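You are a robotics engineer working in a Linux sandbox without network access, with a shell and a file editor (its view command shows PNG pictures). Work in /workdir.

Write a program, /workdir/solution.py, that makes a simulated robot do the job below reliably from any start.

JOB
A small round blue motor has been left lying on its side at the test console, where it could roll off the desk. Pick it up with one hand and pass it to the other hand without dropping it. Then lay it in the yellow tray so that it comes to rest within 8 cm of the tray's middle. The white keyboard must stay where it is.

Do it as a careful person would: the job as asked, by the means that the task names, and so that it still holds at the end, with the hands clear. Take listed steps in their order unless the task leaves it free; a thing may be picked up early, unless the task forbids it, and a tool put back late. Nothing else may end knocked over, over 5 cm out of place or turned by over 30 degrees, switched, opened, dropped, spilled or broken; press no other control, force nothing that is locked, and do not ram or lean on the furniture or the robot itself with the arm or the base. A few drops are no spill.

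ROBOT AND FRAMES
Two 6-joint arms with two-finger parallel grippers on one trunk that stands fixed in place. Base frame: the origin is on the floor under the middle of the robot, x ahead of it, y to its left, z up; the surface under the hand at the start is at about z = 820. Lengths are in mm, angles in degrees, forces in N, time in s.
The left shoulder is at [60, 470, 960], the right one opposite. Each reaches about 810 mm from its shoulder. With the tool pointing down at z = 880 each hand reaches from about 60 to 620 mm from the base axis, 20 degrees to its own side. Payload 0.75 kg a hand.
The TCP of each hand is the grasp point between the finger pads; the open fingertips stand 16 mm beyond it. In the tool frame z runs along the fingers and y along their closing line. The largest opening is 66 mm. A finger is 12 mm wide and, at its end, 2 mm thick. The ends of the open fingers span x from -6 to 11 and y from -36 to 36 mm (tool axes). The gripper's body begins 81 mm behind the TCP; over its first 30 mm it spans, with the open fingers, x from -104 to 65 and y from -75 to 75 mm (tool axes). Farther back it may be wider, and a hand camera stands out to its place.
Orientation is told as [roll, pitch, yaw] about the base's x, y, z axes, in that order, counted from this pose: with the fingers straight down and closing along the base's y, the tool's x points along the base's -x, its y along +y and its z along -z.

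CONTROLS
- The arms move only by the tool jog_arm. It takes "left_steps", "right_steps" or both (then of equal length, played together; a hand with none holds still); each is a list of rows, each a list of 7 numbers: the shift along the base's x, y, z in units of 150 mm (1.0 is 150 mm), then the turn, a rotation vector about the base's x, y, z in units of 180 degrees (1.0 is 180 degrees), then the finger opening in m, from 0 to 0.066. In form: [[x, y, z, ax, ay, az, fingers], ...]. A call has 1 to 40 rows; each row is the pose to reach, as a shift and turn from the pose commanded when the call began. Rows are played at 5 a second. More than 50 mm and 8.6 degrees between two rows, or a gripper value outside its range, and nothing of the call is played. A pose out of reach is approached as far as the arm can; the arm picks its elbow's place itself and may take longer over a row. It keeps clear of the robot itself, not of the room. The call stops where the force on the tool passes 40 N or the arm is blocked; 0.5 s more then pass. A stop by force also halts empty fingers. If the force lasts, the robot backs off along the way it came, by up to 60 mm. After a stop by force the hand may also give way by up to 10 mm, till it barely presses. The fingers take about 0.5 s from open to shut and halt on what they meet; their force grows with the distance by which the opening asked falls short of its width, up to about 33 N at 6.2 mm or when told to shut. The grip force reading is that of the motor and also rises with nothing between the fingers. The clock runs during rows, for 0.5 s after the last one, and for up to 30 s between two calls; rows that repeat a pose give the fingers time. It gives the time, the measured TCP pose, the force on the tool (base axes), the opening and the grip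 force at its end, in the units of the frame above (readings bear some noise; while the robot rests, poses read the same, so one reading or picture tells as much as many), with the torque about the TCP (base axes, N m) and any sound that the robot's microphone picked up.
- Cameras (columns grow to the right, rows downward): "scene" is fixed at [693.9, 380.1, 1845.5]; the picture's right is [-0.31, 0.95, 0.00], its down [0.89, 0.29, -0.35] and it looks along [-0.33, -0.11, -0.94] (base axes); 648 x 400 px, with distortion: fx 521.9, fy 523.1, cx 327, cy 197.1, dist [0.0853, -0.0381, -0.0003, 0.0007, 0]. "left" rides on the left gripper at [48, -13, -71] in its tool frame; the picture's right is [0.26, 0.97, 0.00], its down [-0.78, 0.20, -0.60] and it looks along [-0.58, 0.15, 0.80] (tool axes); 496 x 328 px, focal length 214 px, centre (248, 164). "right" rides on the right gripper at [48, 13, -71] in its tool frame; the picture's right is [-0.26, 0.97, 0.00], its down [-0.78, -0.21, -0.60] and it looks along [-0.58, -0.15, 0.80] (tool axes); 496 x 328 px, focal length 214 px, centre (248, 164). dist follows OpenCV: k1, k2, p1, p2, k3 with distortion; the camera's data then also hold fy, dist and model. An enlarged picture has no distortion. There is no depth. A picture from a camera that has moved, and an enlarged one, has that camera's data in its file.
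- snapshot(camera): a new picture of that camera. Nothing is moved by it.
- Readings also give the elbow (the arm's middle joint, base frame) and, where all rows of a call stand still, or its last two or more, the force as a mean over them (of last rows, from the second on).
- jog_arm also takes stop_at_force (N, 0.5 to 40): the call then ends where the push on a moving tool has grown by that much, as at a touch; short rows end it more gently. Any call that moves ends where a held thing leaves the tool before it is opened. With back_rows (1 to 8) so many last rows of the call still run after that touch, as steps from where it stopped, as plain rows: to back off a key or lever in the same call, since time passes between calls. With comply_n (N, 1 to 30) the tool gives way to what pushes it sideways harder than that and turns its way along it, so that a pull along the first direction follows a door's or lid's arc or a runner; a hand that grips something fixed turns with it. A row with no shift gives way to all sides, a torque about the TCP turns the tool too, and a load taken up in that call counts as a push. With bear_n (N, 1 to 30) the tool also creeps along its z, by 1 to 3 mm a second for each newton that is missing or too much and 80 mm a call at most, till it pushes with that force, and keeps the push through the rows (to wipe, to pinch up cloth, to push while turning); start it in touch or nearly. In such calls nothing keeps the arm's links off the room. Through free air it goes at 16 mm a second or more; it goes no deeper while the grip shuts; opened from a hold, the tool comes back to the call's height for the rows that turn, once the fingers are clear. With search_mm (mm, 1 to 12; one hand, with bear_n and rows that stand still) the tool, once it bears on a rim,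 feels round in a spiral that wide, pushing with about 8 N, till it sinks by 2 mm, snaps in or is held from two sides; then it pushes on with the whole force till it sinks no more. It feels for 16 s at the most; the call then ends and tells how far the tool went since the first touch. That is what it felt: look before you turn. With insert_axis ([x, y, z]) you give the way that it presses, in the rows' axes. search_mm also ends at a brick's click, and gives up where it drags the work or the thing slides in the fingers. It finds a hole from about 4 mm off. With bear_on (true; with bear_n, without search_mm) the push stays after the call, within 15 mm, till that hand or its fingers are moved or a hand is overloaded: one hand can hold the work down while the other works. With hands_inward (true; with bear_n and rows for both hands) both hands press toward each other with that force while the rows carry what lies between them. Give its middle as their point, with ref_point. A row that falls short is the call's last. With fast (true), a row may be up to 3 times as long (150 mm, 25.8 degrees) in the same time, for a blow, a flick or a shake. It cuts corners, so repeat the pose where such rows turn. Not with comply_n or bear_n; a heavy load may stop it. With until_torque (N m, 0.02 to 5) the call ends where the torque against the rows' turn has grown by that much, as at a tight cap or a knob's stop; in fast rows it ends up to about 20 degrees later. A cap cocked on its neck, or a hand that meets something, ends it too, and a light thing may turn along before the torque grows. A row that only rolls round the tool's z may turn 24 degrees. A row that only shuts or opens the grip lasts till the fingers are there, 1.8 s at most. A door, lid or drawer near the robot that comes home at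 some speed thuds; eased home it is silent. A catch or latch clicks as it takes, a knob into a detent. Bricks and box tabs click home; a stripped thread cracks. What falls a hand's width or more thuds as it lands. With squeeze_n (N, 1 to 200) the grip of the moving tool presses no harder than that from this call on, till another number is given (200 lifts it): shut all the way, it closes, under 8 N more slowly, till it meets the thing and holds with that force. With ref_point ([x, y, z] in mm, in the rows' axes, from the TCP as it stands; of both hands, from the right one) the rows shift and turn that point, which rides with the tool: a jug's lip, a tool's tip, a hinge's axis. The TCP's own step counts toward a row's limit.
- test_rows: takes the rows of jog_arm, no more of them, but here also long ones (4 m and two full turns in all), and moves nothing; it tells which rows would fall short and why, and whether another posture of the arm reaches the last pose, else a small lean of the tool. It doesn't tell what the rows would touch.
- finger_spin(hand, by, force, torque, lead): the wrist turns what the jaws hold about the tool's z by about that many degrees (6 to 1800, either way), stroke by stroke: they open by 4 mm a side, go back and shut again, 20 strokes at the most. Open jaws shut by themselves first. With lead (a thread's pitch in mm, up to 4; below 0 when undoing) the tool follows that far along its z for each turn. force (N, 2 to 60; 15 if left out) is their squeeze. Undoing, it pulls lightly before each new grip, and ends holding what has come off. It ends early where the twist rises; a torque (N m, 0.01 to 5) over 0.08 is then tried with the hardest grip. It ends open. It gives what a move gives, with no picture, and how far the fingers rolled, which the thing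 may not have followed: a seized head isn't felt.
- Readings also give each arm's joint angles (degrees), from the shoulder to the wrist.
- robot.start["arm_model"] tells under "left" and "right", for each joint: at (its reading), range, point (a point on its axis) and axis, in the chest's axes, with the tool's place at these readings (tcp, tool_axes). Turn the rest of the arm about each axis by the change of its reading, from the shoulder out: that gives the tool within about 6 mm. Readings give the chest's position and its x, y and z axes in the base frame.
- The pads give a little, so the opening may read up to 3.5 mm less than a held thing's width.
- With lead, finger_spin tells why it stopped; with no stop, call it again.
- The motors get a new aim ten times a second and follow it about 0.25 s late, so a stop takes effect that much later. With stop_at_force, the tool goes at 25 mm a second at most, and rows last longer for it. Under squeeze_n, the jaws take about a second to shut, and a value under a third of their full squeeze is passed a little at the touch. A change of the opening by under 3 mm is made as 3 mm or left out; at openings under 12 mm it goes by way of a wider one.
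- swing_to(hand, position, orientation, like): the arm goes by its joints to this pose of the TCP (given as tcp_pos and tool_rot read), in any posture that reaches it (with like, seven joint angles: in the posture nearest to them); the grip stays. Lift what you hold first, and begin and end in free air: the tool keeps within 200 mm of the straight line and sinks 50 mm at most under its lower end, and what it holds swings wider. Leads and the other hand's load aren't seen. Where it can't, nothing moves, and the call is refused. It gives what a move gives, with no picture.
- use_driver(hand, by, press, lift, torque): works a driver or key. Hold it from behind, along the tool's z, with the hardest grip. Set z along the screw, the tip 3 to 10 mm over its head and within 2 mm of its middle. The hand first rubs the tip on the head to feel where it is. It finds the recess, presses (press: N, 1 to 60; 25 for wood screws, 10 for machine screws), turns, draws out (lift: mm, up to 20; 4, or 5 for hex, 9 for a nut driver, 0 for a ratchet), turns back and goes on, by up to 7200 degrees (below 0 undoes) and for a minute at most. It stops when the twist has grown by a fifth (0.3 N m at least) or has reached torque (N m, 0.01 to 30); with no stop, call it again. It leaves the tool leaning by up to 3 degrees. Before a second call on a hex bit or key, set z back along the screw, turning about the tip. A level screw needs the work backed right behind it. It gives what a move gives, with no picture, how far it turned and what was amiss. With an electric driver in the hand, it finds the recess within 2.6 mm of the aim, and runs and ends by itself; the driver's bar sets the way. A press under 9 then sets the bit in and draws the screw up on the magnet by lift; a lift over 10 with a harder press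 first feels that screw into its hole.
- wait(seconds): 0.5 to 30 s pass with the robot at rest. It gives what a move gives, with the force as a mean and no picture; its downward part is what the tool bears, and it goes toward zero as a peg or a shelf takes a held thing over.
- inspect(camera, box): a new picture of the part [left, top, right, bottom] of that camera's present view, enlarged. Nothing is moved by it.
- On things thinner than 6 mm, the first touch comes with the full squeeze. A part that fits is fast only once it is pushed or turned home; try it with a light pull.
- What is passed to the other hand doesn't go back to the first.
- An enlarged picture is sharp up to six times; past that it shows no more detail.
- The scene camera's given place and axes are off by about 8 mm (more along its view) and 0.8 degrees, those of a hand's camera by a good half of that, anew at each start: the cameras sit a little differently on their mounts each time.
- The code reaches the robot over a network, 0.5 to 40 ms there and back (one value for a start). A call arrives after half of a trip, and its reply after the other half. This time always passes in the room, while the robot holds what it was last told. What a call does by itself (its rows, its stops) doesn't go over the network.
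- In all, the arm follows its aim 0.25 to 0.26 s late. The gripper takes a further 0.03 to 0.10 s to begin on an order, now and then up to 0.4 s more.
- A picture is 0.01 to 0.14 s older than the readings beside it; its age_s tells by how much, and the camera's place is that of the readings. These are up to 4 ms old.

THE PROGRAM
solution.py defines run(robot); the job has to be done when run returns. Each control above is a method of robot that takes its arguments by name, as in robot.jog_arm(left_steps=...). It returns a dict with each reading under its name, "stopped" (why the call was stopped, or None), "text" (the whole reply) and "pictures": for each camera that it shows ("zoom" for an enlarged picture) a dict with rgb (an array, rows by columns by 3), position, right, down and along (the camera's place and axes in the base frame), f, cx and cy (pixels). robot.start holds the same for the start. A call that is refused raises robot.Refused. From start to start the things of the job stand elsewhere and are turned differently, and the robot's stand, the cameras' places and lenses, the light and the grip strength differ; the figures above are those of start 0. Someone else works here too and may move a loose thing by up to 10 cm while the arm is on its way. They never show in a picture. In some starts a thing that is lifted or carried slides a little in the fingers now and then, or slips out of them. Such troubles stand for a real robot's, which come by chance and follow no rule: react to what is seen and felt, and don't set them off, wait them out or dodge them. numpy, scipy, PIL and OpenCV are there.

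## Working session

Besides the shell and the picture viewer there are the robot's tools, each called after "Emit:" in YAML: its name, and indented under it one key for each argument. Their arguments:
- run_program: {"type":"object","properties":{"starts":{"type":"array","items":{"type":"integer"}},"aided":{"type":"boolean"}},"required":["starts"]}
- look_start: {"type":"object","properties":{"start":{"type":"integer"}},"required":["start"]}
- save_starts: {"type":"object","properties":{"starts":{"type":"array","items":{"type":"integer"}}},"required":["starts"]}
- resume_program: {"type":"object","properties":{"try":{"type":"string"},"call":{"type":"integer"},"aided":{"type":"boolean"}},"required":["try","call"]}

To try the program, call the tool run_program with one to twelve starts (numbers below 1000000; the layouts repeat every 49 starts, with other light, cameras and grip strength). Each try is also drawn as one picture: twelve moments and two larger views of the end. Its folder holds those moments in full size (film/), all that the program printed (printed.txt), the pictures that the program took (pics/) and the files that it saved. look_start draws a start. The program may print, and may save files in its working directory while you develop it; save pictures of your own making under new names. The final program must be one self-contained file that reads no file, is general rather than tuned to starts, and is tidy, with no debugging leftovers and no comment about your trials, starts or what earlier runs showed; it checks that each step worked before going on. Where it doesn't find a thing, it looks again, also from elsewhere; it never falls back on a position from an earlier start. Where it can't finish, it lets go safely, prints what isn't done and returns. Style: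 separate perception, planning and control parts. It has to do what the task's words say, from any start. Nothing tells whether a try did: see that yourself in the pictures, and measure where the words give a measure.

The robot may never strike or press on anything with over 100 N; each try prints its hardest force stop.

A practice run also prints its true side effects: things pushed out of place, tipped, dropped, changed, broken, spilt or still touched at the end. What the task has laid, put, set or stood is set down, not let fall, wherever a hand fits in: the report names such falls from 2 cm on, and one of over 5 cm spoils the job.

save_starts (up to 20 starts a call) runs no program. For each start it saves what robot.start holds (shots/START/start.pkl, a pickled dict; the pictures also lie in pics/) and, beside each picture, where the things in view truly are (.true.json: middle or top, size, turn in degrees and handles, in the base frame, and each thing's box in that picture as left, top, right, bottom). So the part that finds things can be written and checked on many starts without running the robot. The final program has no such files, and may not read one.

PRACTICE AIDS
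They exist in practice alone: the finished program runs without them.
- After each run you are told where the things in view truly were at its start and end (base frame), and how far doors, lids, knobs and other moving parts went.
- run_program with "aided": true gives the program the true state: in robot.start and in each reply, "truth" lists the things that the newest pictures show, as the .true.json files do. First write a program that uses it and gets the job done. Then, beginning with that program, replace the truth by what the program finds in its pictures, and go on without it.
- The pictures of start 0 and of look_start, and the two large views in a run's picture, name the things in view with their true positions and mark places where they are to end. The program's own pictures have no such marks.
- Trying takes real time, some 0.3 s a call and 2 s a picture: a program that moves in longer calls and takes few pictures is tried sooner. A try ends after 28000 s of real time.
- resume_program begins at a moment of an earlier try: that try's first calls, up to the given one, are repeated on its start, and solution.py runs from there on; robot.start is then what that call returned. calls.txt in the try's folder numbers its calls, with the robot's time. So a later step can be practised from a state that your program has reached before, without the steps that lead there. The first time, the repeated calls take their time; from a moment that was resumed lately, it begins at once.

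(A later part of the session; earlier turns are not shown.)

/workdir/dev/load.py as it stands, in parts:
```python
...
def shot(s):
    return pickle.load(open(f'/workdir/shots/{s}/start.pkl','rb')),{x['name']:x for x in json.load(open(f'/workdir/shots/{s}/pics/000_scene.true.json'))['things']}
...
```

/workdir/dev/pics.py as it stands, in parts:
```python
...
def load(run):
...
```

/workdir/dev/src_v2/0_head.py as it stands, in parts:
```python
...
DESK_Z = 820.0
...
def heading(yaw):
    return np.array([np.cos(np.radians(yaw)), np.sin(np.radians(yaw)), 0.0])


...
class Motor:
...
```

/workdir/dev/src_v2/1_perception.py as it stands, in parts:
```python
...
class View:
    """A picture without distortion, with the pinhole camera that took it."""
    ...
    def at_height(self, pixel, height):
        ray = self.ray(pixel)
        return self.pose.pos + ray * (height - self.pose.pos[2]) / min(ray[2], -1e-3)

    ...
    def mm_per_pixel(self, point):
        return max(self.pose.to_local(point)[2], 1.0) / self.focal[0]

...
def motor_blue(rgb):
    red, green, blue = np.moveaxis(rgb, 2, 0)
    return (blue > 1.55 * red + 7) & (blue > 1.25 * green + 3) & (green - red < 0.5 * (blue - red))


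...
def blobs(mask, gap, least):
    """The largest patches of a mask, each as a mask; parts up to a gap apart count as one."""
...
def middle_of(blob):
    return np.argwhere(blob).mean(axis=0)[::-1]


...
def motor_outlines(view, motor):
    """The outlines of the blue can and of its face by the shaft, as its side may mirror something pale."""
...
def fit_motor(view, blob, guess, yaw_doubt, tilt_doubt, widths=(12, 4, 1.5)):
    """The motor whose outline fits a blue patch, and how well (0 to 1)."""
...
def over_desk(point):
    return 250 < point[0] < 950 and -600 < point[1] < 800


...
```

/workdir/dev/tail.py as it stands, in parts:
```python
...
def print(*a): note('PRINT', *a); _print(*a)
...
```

```bash
cd /workdir && cat src/3_control.py
```

```text
# ======================================================================================
# Control
# ======================================================================================

BRISK, GENTLE = 30.0, 10.0                 # top speeds, in mm a row
LONGEST_ROW = 42.0
MOST_ROWS = 40
CLEAR_HEIGHT = 1000.0                      # of a hand that is clear of everything on the desk
STRETCHED = 48.0                           # the elbow's angle under which an arm counts as stretched
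SLIGHT_LEAN, ANY_LEAN = 3.0, 90.0          # how far the tool may lean so that the shoulder can stay still


def gulf(start, end):
    """The length of a row between two poses; a degree counts as five millimetres."""
    return max(np.linalg.norm(end.pos - start.pos), 5 * np.linalg.norm(turn_between(start.rot, end.rot)))


class Rig:
    """The robot with its newest readings and its fixed camera."""

    def __init__(self, robot):
        self.robot = robot
        self.readings = robot.start

    def call(self, control, **arguments):
        try:
            return getattr(self.robot, control)(**arguments)
        except self.robot.Refused as refusal:
            raise Trouble(f"{control} was refused: {refusal}") from refusal

    def act(self, control, **arguments):
        self.readings = self.call(control, **arguments)

    def picture(self, camera, window=None):
        if window is None:
            return self.call("snapshot", camera=camera)["pictures"][camera]
        return self.call("inspect", camera=camera, box=window)["pictures"]["zoom"]

    def look(self, window=None):
        return View(self.picture("scene", window))


class Friction:
    """Where the soft joints come to rest against their command, learnt from each move.

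    Each rests at a bias, give or take a band: it stays short on the side that it came from.
    """

    BAND = np.array([0.18, 1.15, 0.42, 0.22, 0.25, 0.2])

    def __init__(self):
        self.bias, self.band = np.zeros(6), self.BAND.copy()
        self.doubt = np.array([np.diag([0.2, 0.25 * band]) ** 2 for band in self.BAND])

    def offset(self, pull):
        """Posture less command, where each joint is pulled along one way (1), the other (-1) or not (0)."""
        return self.bias - self.band * pull

    def unsettle(self, amount):
        self.doubt[:, 0, 0] += amount ** 2

    def learn(self, offset, pull, noise):
        """A Kalman update for each joint that was pulled along."""
        surprise = offset - self.offset(pull)
        for joint in np.flatnonzero(np.abs(pull) == 1):
            weights = np.array([1, -pull[joint]])
            shared = self.doubt[joint] @ weights
            gain = shared / (weights @ shared + noise ** 2)
            self.doubt[joint] += np.diag([0.04, 0.03]) ** 2 - np.outer(gain, shared)
            self.bias[joint] += gain[0] * surprise[joint]
            self.band[joint] += gain[1] * surprise[joint]
        self.band = np.clip(self.band, 0.5 * self.BAND, 1.5 * self.BAND)


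class Arm:
    """One arm with its gripper and camera.

    Its force reading comes from the motors, so the joints' friction can pass for a collision and stop
    a call: when the shoulder rises, or when it turns against the elbow. Moves avoid both where they can.
    """

    def __init__(self, rig, name):
        self.rig, self.name = rig, name
        start = rig.readings
        self.model = ArmModel(np.add(start["chest position"], start["arm_model"][name]["point"][1]))
        self.friction = Friction()
        self.held = None                   # the motor in the tool frame, while this hand has it
        self.drift = np.zeros(3)           # where this arm reckons things to be, less the fixed camera
        self.opening = OPEN
        self.way_out = None                # how the hand can leave, while it is close to the motor
        self.command = None                # the joint angles last commanded; rows count from there
        self.finger_shots = []
        self.camera_shift = np.zeros(3)
        self.calibrate(start["pictures"][name])

    def reading(self, what):
        return self.rig.readings[f"{self.name}_{what}"]

    @property
    def pose(self):
        rot = Rotation.from_euler("xyz", self.reading("tool_rot"), degrees=True).as_matrix() @ TOOL_DOWN
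        return Pose(np.array(self.reading("tcp_pos")), rot)

    @property
    def joints(self):
        return self.model.joints(self.pose)

    @property
    def width(self):
        return self.reading("gripper_width")

    def points(self):
        """Points on the hand and on what it holds, in the tool frame."""
        return np.vstack([hand_points(OPEN)] + ([motor_points(self.held)] if self.held else []))

    # ---- seeing ----

    def calibrate(self, picture):
        """Refine the camera's place with one more picture of the wide open fingers."""
        if len(self.finger_shots) < 3 and self.width > OPEN - 7:
            self.finger_shots.append((View(picture), self.pose, self.width))
            shift, score = camera_shift(self.finger_shots)
            if score > 0.45:
                self.camera_shift = shift

    def look(self):
        picture = self.rig.picture(self.name)
        self.calibrate(picture)
        return View(picture, self.pose.rot @ self.camera_shift)

    def sight(self, expected, leeway, tilt_doubt):
        """The motor as this hand's camera sees it near an expected place."""
        motor = find_motor_near(self.look(), expected, leeway, tilt_doubt)
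        if motor is None:
            raise Trouble(f"the {self.name} hand does not see the motor where it should be")
        return motor

    def carried(self):
        """Where the held motor is; it is measured anew, since it may slide in the fingers."""
        motor = find_motor_near(self.look(), self.held.to_base(self.pose), 40, 3)
        if motor is not None and abs(motor.to_local(self.pose).centre[1]) < 5:
            self.held = motor.to_local(self.pose)
        return self.held.to_base(self.pose)

    # ---- moving ----

    def sag(self, joints):
        return self.model.sag(joints, self.held is not None)

    def command_for(self, joints, pull):
        return joints - self.sag(joints) - self.friction.offset(pull)

    def went_through(self):
        """Whether the last call ran to its end; a hand that had the motor must still have it."""
        stopped = self.rig.readings["stopped"]
        if stopped:
            self.command = None
        if self.held and self.width < 1.5 * MOTOR_RADIUS:
            self.held = None
            raise Trouble(f"the motor slipped out of the {self.name} hand")
        return not stopped

    def hold_still(self):
        """Command the present posture outright, so that rows have a known pose to count from."""
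        for _ in range(3):
            self.command = self.command_for(self.joints, 0)
            pose = self.model.pose(self.command)
            angles = Rotation.from_matrix(pose.rot @ TOOL_DOWN.T).as_euler("xyz", degrees=True)
            self.rig.act("swing_to", hand=self.name, position=pose.pos.tolist(), orientation=angles.tolist(),
                         like=np.insert(self.command, ELBOW, 0).tolist())
            if self.went_through():
                return
        raise Trouble(f"the {self.name} arm is blocked")

    def play(self, commands):
        """Send joint commands as rows; False if they are stopped."""
        if self.command is None:
            self.hold_still()
        steps = []
        for last, command in zip([self.command, *commands], commands):
            parts = 1 + int(gulf(self.model.pose(last), self.model.pose(command)) / LONGEST_ROW)
            steps += list(np.linspace(last, command, parts + 1)[1:])
        for first in range(0, len(steps), MOST_ROWS):
            origin, part = self.model.pose(self.command), steps[first:first + MOST_ROWS]
            rows = [[*((pose.pos - origin.pos) / 150).tolist(), *(turn_between(origin.rot, pose.rot) / 180).tolist(),
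                     self.opening / 1000] for pose in map(self.model.pose, part)]
            self.rig.act("jog_arm", **{f"{self.name}_steps": rows})
            self.command = part[-1]
            if not self.went_through():
                return False
        return True

    def timed(self, way, speed):
        """Postures for successive rows along a way, easing in and out, and slower when stretched."""
        poses = [self.model.pose(joints) for joints in way]
        lengths = np.maximum([gulf(*pair) for pair in zip(poses, poses[1:])], 5 * np.abs(np.diff(way[:, ELBOW])))
        marks = np.cumsum([0, *lengths])
        shares = np.linspace(0, 1, int(np.ceil(1.5 * marks[-1] / speed)) + 2)[1:]
        reached = marks[-1] * shares ** 2 * (3 - 2 * shares)
        return np.column_stack([np.interp(reached, marks, angles) for angles in way.T])

    def follow(self, way, speed, free=True):
        """Go through a list of postures, then ease the joints; False if stopped. Free moves teach the friction."""
        start = last = self.joints
        commands, pull, pair = [], np.zeros(6), [SHOULDER, ELBOW]
        for joints in self.timed(np.array([start, *way]), speed):
            pull = np.clip(pull + (joints - last) / 0.08, -1, 1)
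            braced = pull.copy()           # if one of the pair stands still, it presses the way the other goes
            braced[pair] += [0.4, 0.8] * pull[pair[::-1]] * (1 - np.abs(pull[pair]))
            commands.append(self.command_for(joints, braced))
            last = joints
        if not self.play(commands + 2 * commands[-1:] + [self.command_for(last, 0)]):
            return False
        if free:
            self.friction.unsettle(0.005 * np.linalg.norm(last - start))
            self.friction.learn(self.joints - self.sag(self.joints) - commands[-1], pull, 0.01 * speed)
        return True

    def climb(self, route):
        """Go some way along a route like up a stair: first the joint that raises the hand, then the other."""
        start = self.joints
        landing = route[np.abs(route[:, SHOULDER] - start[SHOULDER]) <= 10][-1]
        top = landing.copy()
        if landing[SHOULDER] > start[SHOULDER]:
            top[SHOULDER] = start[SHOULDER]
            return self.follow([top], BRISK) and self.follow([landing], BRISK)
        top[ELBOW] = max(start[ELBOW] - 10, min(start[ELBOW], STRAIGHTEST))
        top[ELBOW + 1:], top[BASE] = start[ELBOW + 1:], start[BASE]
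        risen = self.follow([top], 1.5 * BRISK)
        landing = route[route[:, SHOULDER] >= min(self.joints[SHOULDER], start[SHOULDER])][-1].copy()
        landing[SHOULDER] = self.joints[SHOULDER]
        return self.follow([landing], BRISK) and risen

    def way_to(self, goal, lean):
        """Postures along the straight line to a pose; the shoulder stays if the tool need lean only so far."""
        shoulder = self.joints[SHOULDER]
        poses = [self.pose.towards(goal, share) for share in np.linspace(0, 1, 5)[1:]]
        way = [self.model.joints(self.model.within_reach(pose)) for pose in poses]
        if abs(way[-1][SHOULDER] - shoulder) > lean:
            return way
        return [self.model.joints_with_shoulder(pose, shoulder) for pose in poses]

    def miss(self, goal):
        """How far the tool is from a pose; two degrees count as a millimetre."""
        return max(np.linalg.norm(goal.pos - self.pose.pos), np.linalg.norm(turn_between(self.pose.rot, goal.rot)) / 2)

    def move(self, goal, tolerance, speed=GENTLE, lean=SLIGHT_LEAN):
        """Go straight to a pose, and correct what the arm falls short by."""
        for _ in range(4):
            way = self.way_to(goal, lean)
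            end = self.model.pose(way[-1])
            if self.miss(end) <= tolerance:
                return
            self.follow(way, speed)
        if self.miss(end) > tolerance + 8:
            raise Trouble(f"the {self.name} hand did not get to its place")

    def travel(self, goal, desk, tolerance):
        """Go to a far pose, over the things on the desk."""
        stops = stalls = 0
        while stalls < 4 and stops < 20:
            start, end = self.joints, self.way_to(goal, SLIGHT_LEAN)[-1]
            if self.miss(self.model.pose(end)) <= tolerance:
                return
            route = plan_route(self.model, start, end, self.points(), desk.shifted(self.drift))
            opposed = (end - start)[SHOULDER] * (end - start)[ELBOW] < 0
            wary = stops or self.held and min(start[ELBOW], end[ELBOW]) < STRETCHED
            if opposed and wary:
                stops += not self.climb(route)
            elif self.follow(route, BRISK):
                return self.move(goal, tolerance)
            else:
                stops += 1
            stalls += np.abs(self.joints - start)[:ELBOW].max() < 0.5
        raise Trouble(f"the {self.name} arm is blocked")

    def turn_base(self, angle, desk):
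        """Turn the whole arm about its base joint, toward the other arm for a positive angle."""
        joints = self.joints
        joints[BASE] += angle
        self.travel(self.model.pose(joints), desk, 25)

    def lift(self):
        self.move(self.model.raised(self.pose, CARRY), 12, lean=ANY_LEAN)

    def set_down(self, goal):
        """Lower the hand to about a pose, until it stays behind because what it holds bears on something."""
        self.move(self.model.raised(goal, CARRY), 3, lean=ANY_LEAN)
        depth = 12
        for _ in range(6):
            before, way = self.pose.pos[2], self.way_to(goal.shifted(-depth * UP), ANY_LEAN)
            went = self.follow(way, GENTLE * 0.8, free=False)
            if self.pose.pos[2] < self.model.pose(way[-1]).pos[2] + 6:
                depth += 7
            elif went or self.pose.pos[2] > before - 2:
                self.play([self.command_for(self.joints, 0)])
                if self.pose.pos[2] < goal.pos[2] + 15:
                    return
                break
        self.lift()
        raise Trouble("the motor does not come to bear where it should")

    def stand_clear(self):
        """Take the empty hand away from the motor, open it and raise it."""
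        if self.way_out is not None:
            self.move(self.pose.shifted(55 * self.way_out), 8, 1.5 * GENTLE, ANY_LEAN)
            self.way_out = None
        self.opening = OPEN
        self.move(self.pose.shifted(lack(self.pose.pos[2], CLEAR_HEIGHT) * UP), 20, BRISK, ANY_LEAN)

    # ---- gripping ----

    def set_fingers(self, *openings):
        for opening in openings:
            self.opening = float(opening)
            self.play([self.command_for(self.joints, 0) if self.command is None else self.command])

    def grasp(self, motor):
        """Close on the motor, gently at first, and check that it is between the fingers."""
        self.set_fingers(2 * MOTOR_RADIUS + 7, 2 * MOTOR_RADIUS - 1, 0)
        if not 2 * MOTOR_RADIUS - 5 < self.width < 2 * MOTOR_RADIUS + 9:
            self.set_fingers(OPEN)
            raise Trouble(f"the {self.name} hand did not get hold of the motor")
        self.held = motor.to_local(self.pose)
        self.friction.unsettle(0.2 * self.friction.band)

    def release(self):
        """Open the fingers just enough; the hand is then to leave square to the motor's axis."""
        self.way_out = -unit(across(self.pose.rot[:, 2], self.pose.rot @ self.held.axis))
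        self.held = None
        self.set_fingers(self.width - 2, self.width + 4, max(LET_GO, self.width + 9))
        self.friction.unsettle(0.2 * self.friction.band)
```

```bash
cd /workdir && cat src/4_job.py
```

```text
# ======================================================================================
# The job
# ======================================================================================

GOAL_RADIUS = 80.0                         # how near to the tray's middle the motor has to rest
MOST_TROUBLES = 6


class Job:
    """Takes the next step that the state of things calls for, until the motor lies in the tray."""

    def __init__(self, robot):
        self.rig = Rig(robot)
        self.arms = [Arm(self.rig, name) for name in ("left", "right")]
        self.desk = None                   # as the fixed camera has it
        self.taker = None                  # the arm that the motor has been passed to
        self.laid = False

    def other(self, arm):
        return self.arms[arm is self.arms[0]]

    def holder(self):
        return next((arm for arm in self.arms if arm.held), None)

    def perform(self):
        for _ in range(MOST_TROUBLES):
            try:
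                while not self.advance():
                    pass
                print("Done: the motor has been picked up, passed and laid in the tray.")
                return
            except Trouble as trouble:
                print(f"Trouble: {trouble}.")
        self.give_up()

    def advance(self):
        """Take one step; True when the job is seen to be done."""
        holder = self.holder()
        if holder is None and self.laid:
            self.check_tray()
            return True
        if holder is None:
            self.clear_hands()
            self.pick_up(self.survey())
        elif holder is self.taker:
            self.lay_down(holder)
        else:
            self.pass_over(holder, self.other(holder))
        return False

    def give_up(self):
        """Put down what is held, clear the hands and say what is not done."""
        for step in (self.put_down, self.put_down, self.clear_hands):
            try:
                step()
            except Trouble as trouble:
                print(f"Trouble: {trouble}.")
        missing = "laid" if self.taker else "passed to the other hand and laid"
        print(f"Not done: the motor has not been {missing} near the middle of the tray.")

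    # ---- looking ----

    def views(self, first):
        """Pictures of the desk: from the fixed camera, then by the free hands from several places."""
        yield first
        free = [arm for arm in self.arms if not arm.held]
        for arm in free:
            self.park(arm)
        yield self.rig.look()
        for arm in free:
            for x, y in ((600, 250), (520, 0), (720, 120), (620, 480)):
                arm.travel(plan_look(arm.model, np.array([x, arm.model.side * y, DESK_Z]), 420), self.desk, 20)
                yield arm.look()
            self.park(arm)

    def search(self, find, name, first):
        for view in self.views(first):
            found = find(view)
            if found is not None:
                return view, found
        raise Trouble(f"the {name} is nowhere to be seen")

    def survey(self):
        """Find the tray, the keyboard and the lying motor."""
        scene = self.rig.look()
        self.desk = Desk(self.search(find_tray, "tray", scene)[1], find_keyboard(scene))
        view, motor = self.search(find_lying_motor, "motor", scene)
        return replace(motor, centre=view.slid_to(motor.centre, self.desk.level_at(motor.centre) + MOTOR_RADIUS))

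    def near_middle(self, motor, margin):
        """Whether a motor is between the tray's walls and, by a margin, near enough to its middle."""
        offset = self.desk.tray.pose.to_local(motor.middle())[:2]
        return np.linalg.norm(offset) < GOAL_RADIUS - margin and abs(offset[1]) < TRAY_SIZE[1] / 2 - MOTOR_RADIUS

    def check_tray(self):
        """See that the motor comes to rest in the tray, near enough to its middle."""
        self.laid = False
        motor = self.survey()
        for _ in range(5):
            self.rig.act("wait", seconds=2)
            before, motor = motor, self.survey()
            if np.linalg.norm(motor.centre - before.centre) < 10:
                break
        offset = np.linalg.norm((motor.middle() - self.desk.tray.pose.pos)[:2])
        print(f"The motor lies {offset:.0f} mm from the tray's middle.")
        if not self.near_middle(motor, 6):
            raise Trouble("the motor does not rest near the tray's middle")

    def line_up_with_tray(self, arm):
        """See tray and carried motor together, which tells how this arm drifts; gives the motor as seen."""
        carried = arm.carried()
        scene, expected = self.rig.look(), carried.shifted(-arm.drift)
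        self.desk = replace(self.desk, tray=find_tray(scene) or self.desk.tray)
        view = self.rig.look(scene.window(expected.centre, 110))
        motor = find_motor_near(view, expected, 70, 2)
        if motor is not None:
            arm.drift = carried.centre - view.slid_to(motor.centre, expected.centre[2])
        return carried.shifted(-arm.drift)

    # ---- moving the hands out of the way ----

    def park(self, arm):
        arm.stand_clear()
        if self.desk:
            arm.travel(Pose(np.array([330.0, arm.model.side * 400, CLEAR_HEIGHT + 30]), TOOL_DOWN), self.desk, 25)

    def make_room(self, holder):
        """Take the other hand away, if it is still close to the motor."""
        arm = self.other(holder)
        if arm.way_out is not None:
            arm.stand_clear()
            arm.turn_base(-28, self.desk)

    def clear_hands(self):
        for arm in self.arms:
            self.park(arm)

    # ---- the three steps ----

    def close_in(self, arm, grasp, motor, distance):
        """Bring the hand to so far from a grasp, steering by its camera; gives the motor as last seen."""
        def goal():
            return arm.model.within_reach(grasp.pose(motor).backed(distance))

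        arm.way_out = -goal().rot[:, 2]
        for _ in range(4):
            arm.move(goal(), 2.5 + distance / 15)
            motor = arm.sight(motor, 30, 1)
            if arm.miss(goal()) < 3 + distance / 8:
                break
        if arm.miss(goal()) > 7 + distance / 5:
            raise Trouble(f"the {arm.name} hand cannot line up with the motor")
        return motor

    def pick_up(self, rough):
        """Take the motor with the hand that is to lay it, or else with one that can pass it on."""
        plans = [(arm, plan_pick(arm.model, rough, self.desk, arm is not self.taker, True)) for arm in self.arms]
        plans = [(arm is not self.taker, plan[1], plan[0], arm) for arm, plan in plans if plan]
        if not plans:
            raise Trouble("neither hand can get at the motor")
        to_pass_on, _, grasp, arm = min(plans, key=lambda plan: plan[:2])
        arm.travel(sighting_pose(arm.model, grasp, rough), self.desk, 12)
        motor = arm.sight(rough, 60, 3)
        known, arm.drift = arm.drift, motor.centre - rough.centre
        if min(np.linalg.norm((arm.drift - usual) * [1, 1, 2.5]) for usual in (0, known)) > 48:
            raise Trouble("the motor is not where it was")
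        plan = plan_pick(arm.model, motor, self.desk.shifted(arm.drift), to_pass_on, ends=[grasp.end])
        if plan is None:
            raise Trouble("the hand cannot get at the motor")
        grasp = plan[0]
        motor = self.close_in(arm, grasp, motor, STANDOFF)
        arm.set_fingers(grasp.opening)
        motor = self.close_in(arm, grasp, motor, 0)
        arm.drift = motor.centre - rough.centre
        arm.grasp(motor)
        arm.lift()

    def pass_over(self, giver, taker):
        self.taker = None
        self.make_room(giver)
        giver.carried()
        plan = plan_pass(giver.model, taker.model, giver.held, giver.joints[SHOULDER], self.desk.shifted(giver.drift))
        if plan is None:
            self.put_down()
            raise Trouble("there is no place to pass the motor")
        offer, grasp = plan
        giver.travel(offer, self.desk, 10)
        motor = giver.carried()
        taker.travel(grasp.pose(motor).backed(100), self.desk, 12)
        motor = self.close_in(taker, grasp, taker.sight(motor, 50, 3), STANDOFF + 10)
        offset = motor.centre - giver.carried().centre
        grasp = plan_take(giver.pose.shifted(offset), motor, grasp)
        if grasp is None:
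            self.put_down()
            raise Trouble("there is no room on the motor for the second hand")
        motor = self.close_in(taker, grasp, motor, 0)
        taker.drift = across(giver.drift + motor.centre - giver.held.to_base(giver.pose).centre, UP)
        taker.grasp(motor)
        giver.release()
        self.taker = taker

    def lay_down(self, arm):
        self.make_room(arm)
        for _ in range(6):
            self.line_up_with_tray(arm)
            goal = plan_easy_lay(arm.model, arm.held, self.desk.shifted(arm.drift), arm.joints[SHOULDER])
            hover = arm.model.raised(goal, CARRY)
            if arm.miss(hover) < 12:
                break
            arm.travel(hover, self.desk, 6)
        else:
            raise Trouble("the hand does not come to rest over the tray")
        arm.set_down(goal)
        if not self.near_middle(self.line_up_with_tray(arm), 12):
            arm.lift()
            raise Trouble("the tray is not where it was")
        arm.release()
        self.laid = True
        arm.stand_clear()
        arm.turn_base(16, self.desk)

    def put_down(self):
        """Set the motor down close by, if a hand has it."""
        if arm := self.holder():
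            self.make_room(arm)
            self.line_up_with_tray(arm)
            goal = plan_put_down(arm.model, arm.held, arm.pose, self.desk.shifted(arm.drift))
            arm.travel(arm.model.raised(goal, CARRY), self.desk, 6)
            arm.set_down(goal)
            arm.release()


def run(robot):
    Job(robot).perform()
```

```bash
cd /workdir; cat dev/tail.py dev/build.sh dev/sub.py dev/pics.py dev/load.py dev/t_scene.py dev/show.sh; ls runs; ls runs/* | tail -30
```

```text
# ---------------- development logging ----------------
import pickle, time, traceback
LOG = []
def _f(v): return np.array2string(np.asarray(v, float), precision=1, suppress_small=True, separator=',').replace(' ', '')
def note(*a):
    LOG.append(('note', ' '.join(map(str, a)))); _out.write(' '.join(map(str, a)) + '\n'); _out.flush()
class _Spy:
    def __init__(s, r): s.r = r; s.start = r.start; s.Refused = r.Refused; s.n = 0; s.k = 0; s.truth = r.start.get('truth')
    def __getattr__(s, name):
        def call(**kw):
            s.n += 1; rep = getattr(s.r, name)(**kw)
            if rep.get('truth'): s.truth = rep['truth']
            d = {k: v for k, v in rep.items() if k != 'pictures'}
            pics = {k: {**p, 'rgb': cv2.imencode('.png', np.ascontiguousarray(p['rgb']))[1]} for k, p in (rep.get('pictures') or {}).items()}
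            LOG.append((name, kw, d, pics))
            if name in ('jog_arm', 'swing_to'):
                h = kw.get('hand') or ('left' if 'left_steps' in kw else 'right')
                note(f"  #{s.n} t{rep['time']} {h[0]} n{len(kw.get(h+'_steps', ''))} {_f(rep[h+'_tcp_pos'])} {_f(rep[h+'_tool_rot'])} F{_f(rep[h+'_ft_force'])} w{rep[h+'_gripper_width']} g{rep[h+'_grasp_force']} sh{rep[h+'_joint angles'][1]} el{rep[h+'_joint angles'][3]}", (rep['stopped'] or '').replace('the force on the tool passed its limit', '')[:60])
            elif pics:
                tr = {t['name']: t for t in rep.get('truth') or []}
                note(f"  #{s.n} pic {name[0]} {kw['camera']}", *(f"{k[:5]} {_f(tr[k]['centre'])} y{tr[k].get('yaw')} t{tr[k].get('tilt')}" for k in ('small motor', 'hold tray') if k in tr))
            return rep
        return call
def _show(v):
    if isinstance(v, Motor): return f"M({_f(v.centre)} yaw{yaw_of(v.axis):.1f} tilt{np.degrees(np.arcsin(v.axis[2])):.1f})"
    if isinstance(v, Box): return f"B({_f(v.pose.pos)} yaw{yaw_of(v.pose.rot[:,0]):.1f} up{_f(v.pose.rot[:2,2]*57.3)})"
    if isinstance(v, Desk): return 'D' + _show(v.tray)
    if isinstance(v, Pose): return f"P({_f(v.pos)} z{_f(v.rot[:,2]*10)})"
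    if isinstance(v, Grasp): return f"G(e{v.end} a{v.lean:.0f} s{v.spin:.0f} d{v.depth:.1f} w{v.opening:.0f} sp{v.spot})"
    if isinstance(v, Arm): return v.name
    if isinstance(v, View): return 'view'
    if isinstance(v, tuple): return '(' + ' '.join(map(_show, v)) + ')'
    if isinstance(v, np.ndarray): return _f(v)
    return f'{v:.2f}' if isinstance(v, float) else str(v)
def _wrap(fn, name, before=False):
    def w(*a, **k):
        if before: note(name, *(_show(x) for x in a if not isinstance(x, Job)))
        r = fn(*a, **k)
        if not before: note(' ', name, '->', _show(r)); LOG.append(('result', name, _show(r)))
        return r
    return w
for _n in ('find_motor_near', 'find_lying_motor', 'find_tray', 'find_keyboard', 'camera_shift', 'plan_pick', 'plan_taker_grasp', 'plan_pass', 'plan_take', 'plan_lay'):
    globals()[_n] = _wrap(globals()[_n], _n)
for _n in ('pick_up', 'pass_over', 'lay_down', 'survey', 'clear_hands', 'close_in', 'put_down'): setattr(Job, _n, _wrap(getattr(Job, _n), _n.upper(), True))
for _n in ('travel', 'set_down', 'grasp', 'release', 'stand_clear'): setattr(Arm, _n, _wrap(getattr(Arm, _n), ' ' + _n, True))
Arm.climb = (lambda f: lambda a, r: (note(' climb'), f(a, r))[1])(Arm.climb)
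_near = find_motor_near
def find_motor_near(view, guess, leeway, tilt):
    r = _near(view, guess, leeway, tilt)
    LOG.append(('result', 'near', dict(n=sum(e[0] not in ('note', 'result') for e in LOG), cam=view.pose.pos, guess=(guess.centre, guess.axis), leeway=leeway, tilt=tilt, got=r and (r.centre, r.axis))))
    return r
_carried, _line, _follow = Arm.carried, Job.line_up_with_tray, Arm.follow
def _c(a): r = _carried(a); note('  held', _show(a.held), 'drift', _f(a.drift)); return r
def _l(j, a): r = _line(j, a); note('  lined', _show(j.desk.shifted(a.drift)), 'drift', _f(a.drift)); return r
def _fo(a, way, speed, **k):
    r = _follow(a, way, speed, **k); g = a.model.pose(way[-1])
    note('     err', _f(a.pose.pos - g.pos), 'dq', np.round(a.joints - way[-1], 2), 'bias', np.round(a.friction.bias[1:3], 2), 'band', np.round(a.friction.band[1:3], 2), 'v', speed); return r
Arm.carried, Job.line_up_with_tray, Arm.follow = _c, _l, _fo
_run, _print = run, print
def print(*a): note('PRINT', *a); _print(*a)
def run(robot):
    global _out
    _out = open('notes.txt', 'w')
    try: _run(_Spy(robot))
    except Exception: print(traceback.format_exc()[-900:])
    finally: pickle.dump(LOG, open('log.pkl', 'wb'))
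#!/bin/bash
cd /workdir
cat src/[0-4]_*.py > solution.py
[ "$1" = dbg ] && cat dev/tail.py >> solution.py
python3 -m py_compile solution.py && rm -rf __pycache__ && wc -l solution.py
def sub(path, old, new, cnt=1):
    s=open(path).read(); assert s.count(old)>=1,(path,old); open(path,'w').write(s.replace(old,new) if cnt==0 else s.replace(old,new,cnt))
def between(path, start, end, new):
    s=open(path).read(); a=s.index(start); b=s.index(end,a+1) if end else len(s); open(path,'w').write(s[:a]+new+s[b:])
H,PE,PL,CO,JO=['/workdir/src/'+n for n in('0_head.py','1_perception.py','2_planning.py','3_control.py','4_job.py')]
# usage: pics.py rundir cols call...   (draws logged pictures with the fit that followed)
exec(open('/workdir/dev/load.py').read())
def load(run):
    L=pickle.load(open(f'/workdir/runs/{run}/log.pkl','rb')); C={}; n=0; last=None
    for e in L:
        if e[0] in('note','result'): continue
        n+=1
        if 'left_tcp_pos' in e[2]: last=e[2]
        pics={k:{**p,'rgb':cv2.imdecode(p['rgb'],1)} for k,p in e[3].items()}
        C[n]=dict(name=e[0],kw=e[1],rep=e[2],pic=next(iter(pics.values()),None),state=last)
    return C
if __name__=='__main__' and len(sys.argv)>3:
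    C=load(sys.argv[1]); ims=[]
    for n in map(int,sys.argv[3:]):
        im=(255*(C[n]['pic']['rgb']/255.)**0.7).astype(np.uint8); cv2.putText(im,str(n),(4,16),0,0.55,(255,0,255),2); ims.append(im)
    sheet(ims,int(sys.argv[2]))
import glob,pickle,json,time,sys
for f in sorted(glob.glob('/workdir/src/[0-4]_*.py')): exec(compile(open(f).read(),f,'exec'))
np.set_printoptions(precision=1,suppress=True,linewidth=190)
def rpy2R(r): return Rotation.from_euler('xyz', r, degrees=True).as_matrix() @ TOOL_DOWN
def shot(s):
    return pickle.load(open(f'/workdir/shots/{s}/start.pkl','rb')),{x['name']:x for x in json.load(open(f'/workdir/shots/{s}/pics/000_scene.true.json'))['things']}
def yawof(v): return np.degrees(np.arctan2(v[1],v[0]))
def draw(view,polys,scale=1,g=0.7):
    im=cv2.resize((255*(view.rgb/255.)**g).astype(np.uint8),None,fx=scale,fy=scale)
    for p in polys: cv2.polylines(im,[np.round(((np.clip(p,-3e3,3e3)+.5)*scale-.5)*16).astype(np.int32)],True,(0,255,0),1,cv2.LINE_AA,4)
    return im
def sheet(ims,cols,path='/workdir/dev/m.png'):
    h=max(i.shape[0] for i in ims); w=max(i.shape[1] for i in ims); M=np.zeros((h*((len(ims)+cols-1)//cols),w*cols,3),np.uint8)
    for k,i in enumerate(ims): M[h*(k//cols):h*(k//cols)+i.shape[0],w*(k%cols):w*(k%cols)+i.shape[1]]=i
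    cv2.imwrite(path,M[...,::-1])
exec(open('/workdir/dev/load.py').read())
ims=[]
for s in map(int,sys.argv[1:]) if sys.argv[1:] else range(39):
    d,T=shot(s); v=View(d['pictures']['scene']); t0=time.time()
    m=find_lying_motor(v,3,1); t1=time.time(); tr=find_box(v,tray_yellow(v.rgb),TRAY_SIZE,3,1); t2=time.time(); kb=find_box(v,keyboard_white(v.rgb),KEYBOARD_SIZE,3,1)
    o=[s]
    o.append('M none' if m is None else f"M {m.centre-T['small motor']['centre']} {yawof(m.axis)+90:.0f}")
    for b,n in((tr,'hold tray'),(kb,'keyboard')):
        o.append(n+' none' if b is None else f"{n[:4]} {b.pose.pos-[*T[n]['centre'][:2],820]} {(yawof(b.pose.rot[:,0])-T[n]['yaw']+90)%180-90:.1f}")
    print(*o,'%.1f %.1f %.1f'%(t1-t0,t2-t1,time.time()-t2))
    if s in(0,3,6,7,18,25): ims.append(draw(v,([motor_outline(v,m)] if m else [])+[box_outlines(v,b)[0] for b in(tr,kb) if b]))
if ims: sheet(ims,3)
#!/bin/bash
# show.sh run from to  (call numbers)
awk -v a=$2 -v b=$3 '/^  #[0-9]+ /{n=substr($1,2)+0} n>=a&&n<=b' /workdir/runs/$1/notes.txt | grep -v "${4:-err \|find_\|camera_shift\| pic \|plan_lay}" | sed 's/\[[^]]*\] F/F/; s/stopped //; s/ (left hand)//; s/ (right hand)//; s/(the read.*//; s/ g[0-9.]* / /' | cut -c1-${W:-120}
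004_start0
005_start2
006_start18
006_start4
007_start33
007_start35
007_start7
008_start0
008_start11
008_start21
008_start31
009_start0
010_start0
011_start0
012_start1
012_start10
012_start2
012_start33
012_start4
012_start5
013_start10
013_start37
014_start2
014_start25
014_start3
014_start35
014_start7
015_start7
016_start7
017_start2
017_start25
017_start3
017_start35
017_start7
018_start7
019_start7
020_start7
021_start2
021_start25
021_start3
021_start35
021_start7
022_start13
022_start14
022_start15
022_start16
022_start17
022_start18
022_start19
022_start6
022_start8
022_start9

runs/022_start6:
calls.txt
film
film.png
log.pkl
notes.txt
pics
printed.txt
solution.py

runs/022_start8:
calls.txt
film
film.png
log.pkl
notes.txt
pics
printed.txt
solution.py

runs/022_start9:
calls.txt
film
film.png
log.pkl
notes.txt
pics
printed.txt
solution.py
```

```bash
cd /workdir
cat > dev/t_blobs.py <<'E'
exec(open('/workdir/dev/load.py').read())
ims=[]
for s in range(39):
    d,T=shot(s); v=View(d['pictures']['scene'])
    o=[]
    for blob in blobs(motor_blue(v.rgb),5,30):
        c=v.at_height(middle_of(blob),DESK_Z+35); a=blob.sum()*v.mm_per_pixel(c)**2
        thick=cv2.distanceTransform(blob.astype(np.uint8),cv2.DIST_L2,3).max()*v.mm_per_pixel(c)
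        ism=np.linalg.norm((c-T['small motor']['centre'])[:2])<50
        if over_desk(c) and a>300: o.append(f"{'M' if ism else '-'} a{a:.0f} th{thick:.0f} {np.median(v.rgb[blob],axis=0).astype(int)}")
    print(s,' | '.join(o))
print({k:(v['centre'],v.get('size')) for k,v in T.items()})
E
python3 dev/t_blobs.py
```

```text
0 M a1550 th11 [27 43 77]
1 M a1868 th12 [ 57  78 132] | - a439 th6 [ 2 19 38]
2 M a2252 th12 [ 37  61 114]
3 M a1878 th11 [34 51 98] | - a1724 th7 [ 5 22 45]
4 M a2454 th11 [ 46  72 134]
5 M a1572 th11 [30 47 85] | - a374 th2 [ 4 20 41]
6 M a1651 th10 [ 41  60 107] | - a459 th7 [ 1 15 35]
7 M a1559 th11 [ 58  82 143]
8 M a2313 th10 [ 38  61 114]
9 M a2322 th11 [ 39  59 110] | - a668 th5 [ 7 18 37] | - a359 th2 [ 5 18 39]
10 M a2161 th11 [ 46  72 135]
11 M a2628 th13 [ 41  72 137] | - a647 th4 [ 0 10 27]
12 M a2562 th12 [ 28  50 106] | - a2650 th6 [ 8 31 64]
13 M a2485 th12 [ 38  63 124]
14 M a2358 th12 [27 44 86] | - a1399 th6 [ 3 16 37]
15 M a1969 th11 [ 45  60 105] | - a2140 th6 [ 9 29 54]
16 M a1914 th12 [31 49 86] | - a464 th2 [ 2 13 28]
17 M a1836 th10 [29 44 83] | - a601 th3 [ 1  9 23]
18 M a2142 th13 [25 43 87] | - a1598 th6 [ 4 20 41]
19 M a2109 th12 [ 33  57 106] | - a615 th4 [ 2 14 32] | - a423 th4 [11 24 46]
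20 M a1991 th11 [33 53 98]
21 M a2109 th12 [ 34  56 100] | - a367 th4 [ 4 15 32]
22 M a2246 th13 [ 34  56 110] | - a2220 th6 [ 2 21 47]
23 M a1838 th11 [ 38  56 107] | - a783 th3 [ 2 16 37] | - a437 th4 [ 1 12 32]
24 M a1960 th11 [27 41 77] | - a1299 th7 [ 5 19 38]
25 M a1458 th11 [35 51 90]
26 M a2111 th11 [ 42  66 118]
27 M a1642 th10 [37 50 86]
28 M a2191 th12 [ 41  70 131] | - a423 th3 [ 3 14 31]
29 M a1961 th12 [ 39  59 110]
30 M a2201 th12 [ 49  72 133]
31 M a1722 th12 [34 53 98] | - a668 th4 [ 3 17 36] | - a425 th4 [ 1 12 29]
32 M a2356 th12 [ 31  52 103] | - a1429 th5 [ 3 20 43]
33 M a2304 th11 [34 50 97] | - a1151 th4 [ 5 20 41] | - a505 th3 [ 8 21 42]
34 M a2191 th12 [23 38 73] | - a675 th4 [ 0  9 24] | - a417 th5 [ 1 11 29]
35 M a2174 th13 [ 44  71 125]
36 M a2092 th11 [ 35  54 103]
37 M a2185 th10 [34 51 97]
38 M a1550 th10 [ 42  64 109]
{'small motor': ([597.0, 184.0, 863.0], [98.0, 43.0, 44.0]), 'hold tray': ([582.0, -63.0, 840.0], [220.0, 160.0, 40.0]), 'keyboard': ([618.0, 330.0, 833.0], [450.0, 136.0, 25.0]), 'mouse': ([458.0, 620.0, 836.0], [62.0, 108.0, 32.0]), 'blue pliers handle': ([459.0, -327.0, 828.0], None), 'crimping pliers': ([481.0, -303.0, 828.0], [235.0, 48.0, 17.0]), 'signal lead': ([721.0, -321.0, 851.0], None)}
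```

```bash
cd /workdir && cat > dev/t_blobs.py <<'E'
exec(open('/workdir/dev/pics.py').read().split("if __name__")[0])
import os
def scenes():
    for s in range(39):
        d,T=shot(s); yield f's{s}',d['pictures']['scene'],np.array(T['small motor']['centre'])
    for r in sorted(os.listdir('/workdir/runs')):
        if r<'012' or not os.path.exists(f'/workdir/runs/{r}/log.pkl'): continue
        C=load(r); k=0
        for n,c in list(C.items())[::-1]:
            if c['name']=='snapshot' and c['kw']['camera']=='scene':
                tr={t['name']:t for t in c['rep'].get('truth') or []}
                if 'small motor' in tr and tr['small motor']['centre'][2]<850 and c['state'] and c['state']['right_gripper_width']>60:
                    yield f'{r}#{n}',c['pic'],np.array(tr['small motor']['centre']); k+=1
                    if k>=1: break
if __name__=='__main__':
  R={True:[],False:[]}
  for name,pic,c0 in scenes():
    v=View(pic)
    for blob in blobs(motor_blue(v.rgb),5,30):
        c=v.at_height(middle_of(blob),DESK_Z+35); a=blob.sum()*v.mm_per_pixel(c)**2
        if not(over_desk(c) and 500<a<9000): continue
        thick=cv2.distanceTransform(blob.astype(np.uint8),cv2.DIST_L2,3).max()*v.mm_per_pixel(c)
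        ism=bool(np.linalg.norm((c-c0)[:2])<50)
        r,g,b=v.rgb[blob].mean(axis=0)
        m,sc=max((fit_motor(v,blob,Motor(c,heading(y)),60,1) for y in(0,60,120)),key=lambda f:f[1])
        sh=cv2.fillPoly(np.zeros(blob.shape,np.uint8),[np.round(motor_outlines(v,m)[0]).astype(np.int32)],1)>0
        R[ism].append((name,a,thick,(g-r)/(b-r),r/b,b,sc,blob[sh].mean()))
  for k in R:
    A=np.array([x[1:] for x in R[k]]); print(k,len(A),'area thick hue r/b blue score fill'); np.set_printoptions(precision=2)
    print(np.percentile(A,[0,5,50,95,100],axis=0))
  for x in R[True]:
    if '#' in x[0]: print(x[0],np.array(x[1:]))
E
python3 dev/t_blobs.py
```

```text
True 64 area thick hue r/b blue score fill
[[1458.35    9.82    0.26    0.21   82.81    0.45    0.47]
 [1560.98   10.41    0.28    0.28   85.76    0.47    0.51]
 [2191.42   12.4     0.31    0.39  110.54    0.79    0.69]
 [2634.29   20.6     0.34    0.45  145.04    0.96    0.83]
 [2685.71   21.41    0.35    0.47  157.09    0.97    0.86]]
False 28 area thick hue r/b blue score fill
[[ 505.31    2.99    0.4     0.04   25.9     0.27    0.08]
 [ 545.95    3.      0.41    0.06   27.74    0.31    0.09]
 [1118.8     5.38    0.42    0.16   45.79    0.45    0.19]
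 [2203.85    6.76    0.43    0.21   58.72    0.62    0.34]
 [2650.27    7.37    0.44    0.23   71.66    0.63    0.34]]
012_start1#70 [2619.17   19.77    0.31    0.34  105.05    0.72    0.85]
012_start10#74 [2476.1    20.12    0.32    0.36  142.69    0.76    0.77]
012_start33#59 [2685.71   19.76    0.31    0.21   83.64    0.93    0.83]
012_start4#69 [2680.21   20.6     0.34    0.23  118.04    0.92    0.86]
012_start5#75 [2402.13   18.94    0.32    0.34   96.3     0.67    0.73]
017_start2#57 [2385.22   19.52    0.33    0.29  110.52    0.58    0.74]
017_start25#101 [2257.46   19.15    0.32    0.36   93.88    0.57    0.68]
017_start3#62 [2216.39   18.95    0.28    0.38  112.74    0.59    0.65]
017_start35#70 [1957.65   17.21    0.35    0.38  127.3     0.45    0.58]
017_start7#131 [1716.13   14.76    0.31    0.38  150.8     0.45    0.52]
021_start2#60 [2411.24   19.53    0.32    0.29  103.52    0.59    0.76]
021_start25#60 [2206.51   19.16    0.31    0.37   92.21    0.53    0.68]
021_start3#64 [2162.4    18.66    0.28    0.38  107.71    0.57    0.64]
021_start35#58 [2363.61   20.59    0.35    0.38  121.04    0.67    0.71]
021_start7#67 [2094.47   17.74    0.31    0.41  157.09    0.48    0.65]
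022_start13#62 [2559.61   21.13    0.31    0.33  127.29    0.72    0.76]
022_start14#70 [2635.32   20.46    0.32    0.29  107.78    0.92    0.77]
022_start15#59 [2407.65   19.54    0.3     0.34   98.07    0.79    0.71]
022_start16#60 [2022.9    17.88    0.34    0.37   92.03    0.48    0.64]
022_start17#62 [2229.76   18.98    0.29    0.37   88.52    0.56    0.69]
022_start18#108 [2007.9    18.4     0.31    0.35  102.37    0.47    0.6 ]
022_start19#61 [2290.18   20.12    0.34    0.37  124.66    0.74    0.68]
022_start6#60 [2374.13   18.37    0.33    0.3   103.39    0.7     0.74]
022_start8#85 [2639.27   20.92    0.34    0.27  110.55    0.78    0.81]
022_start9#57 [2622.76   21.41    0.31    0.27  102.21    0.81    0.85]
```

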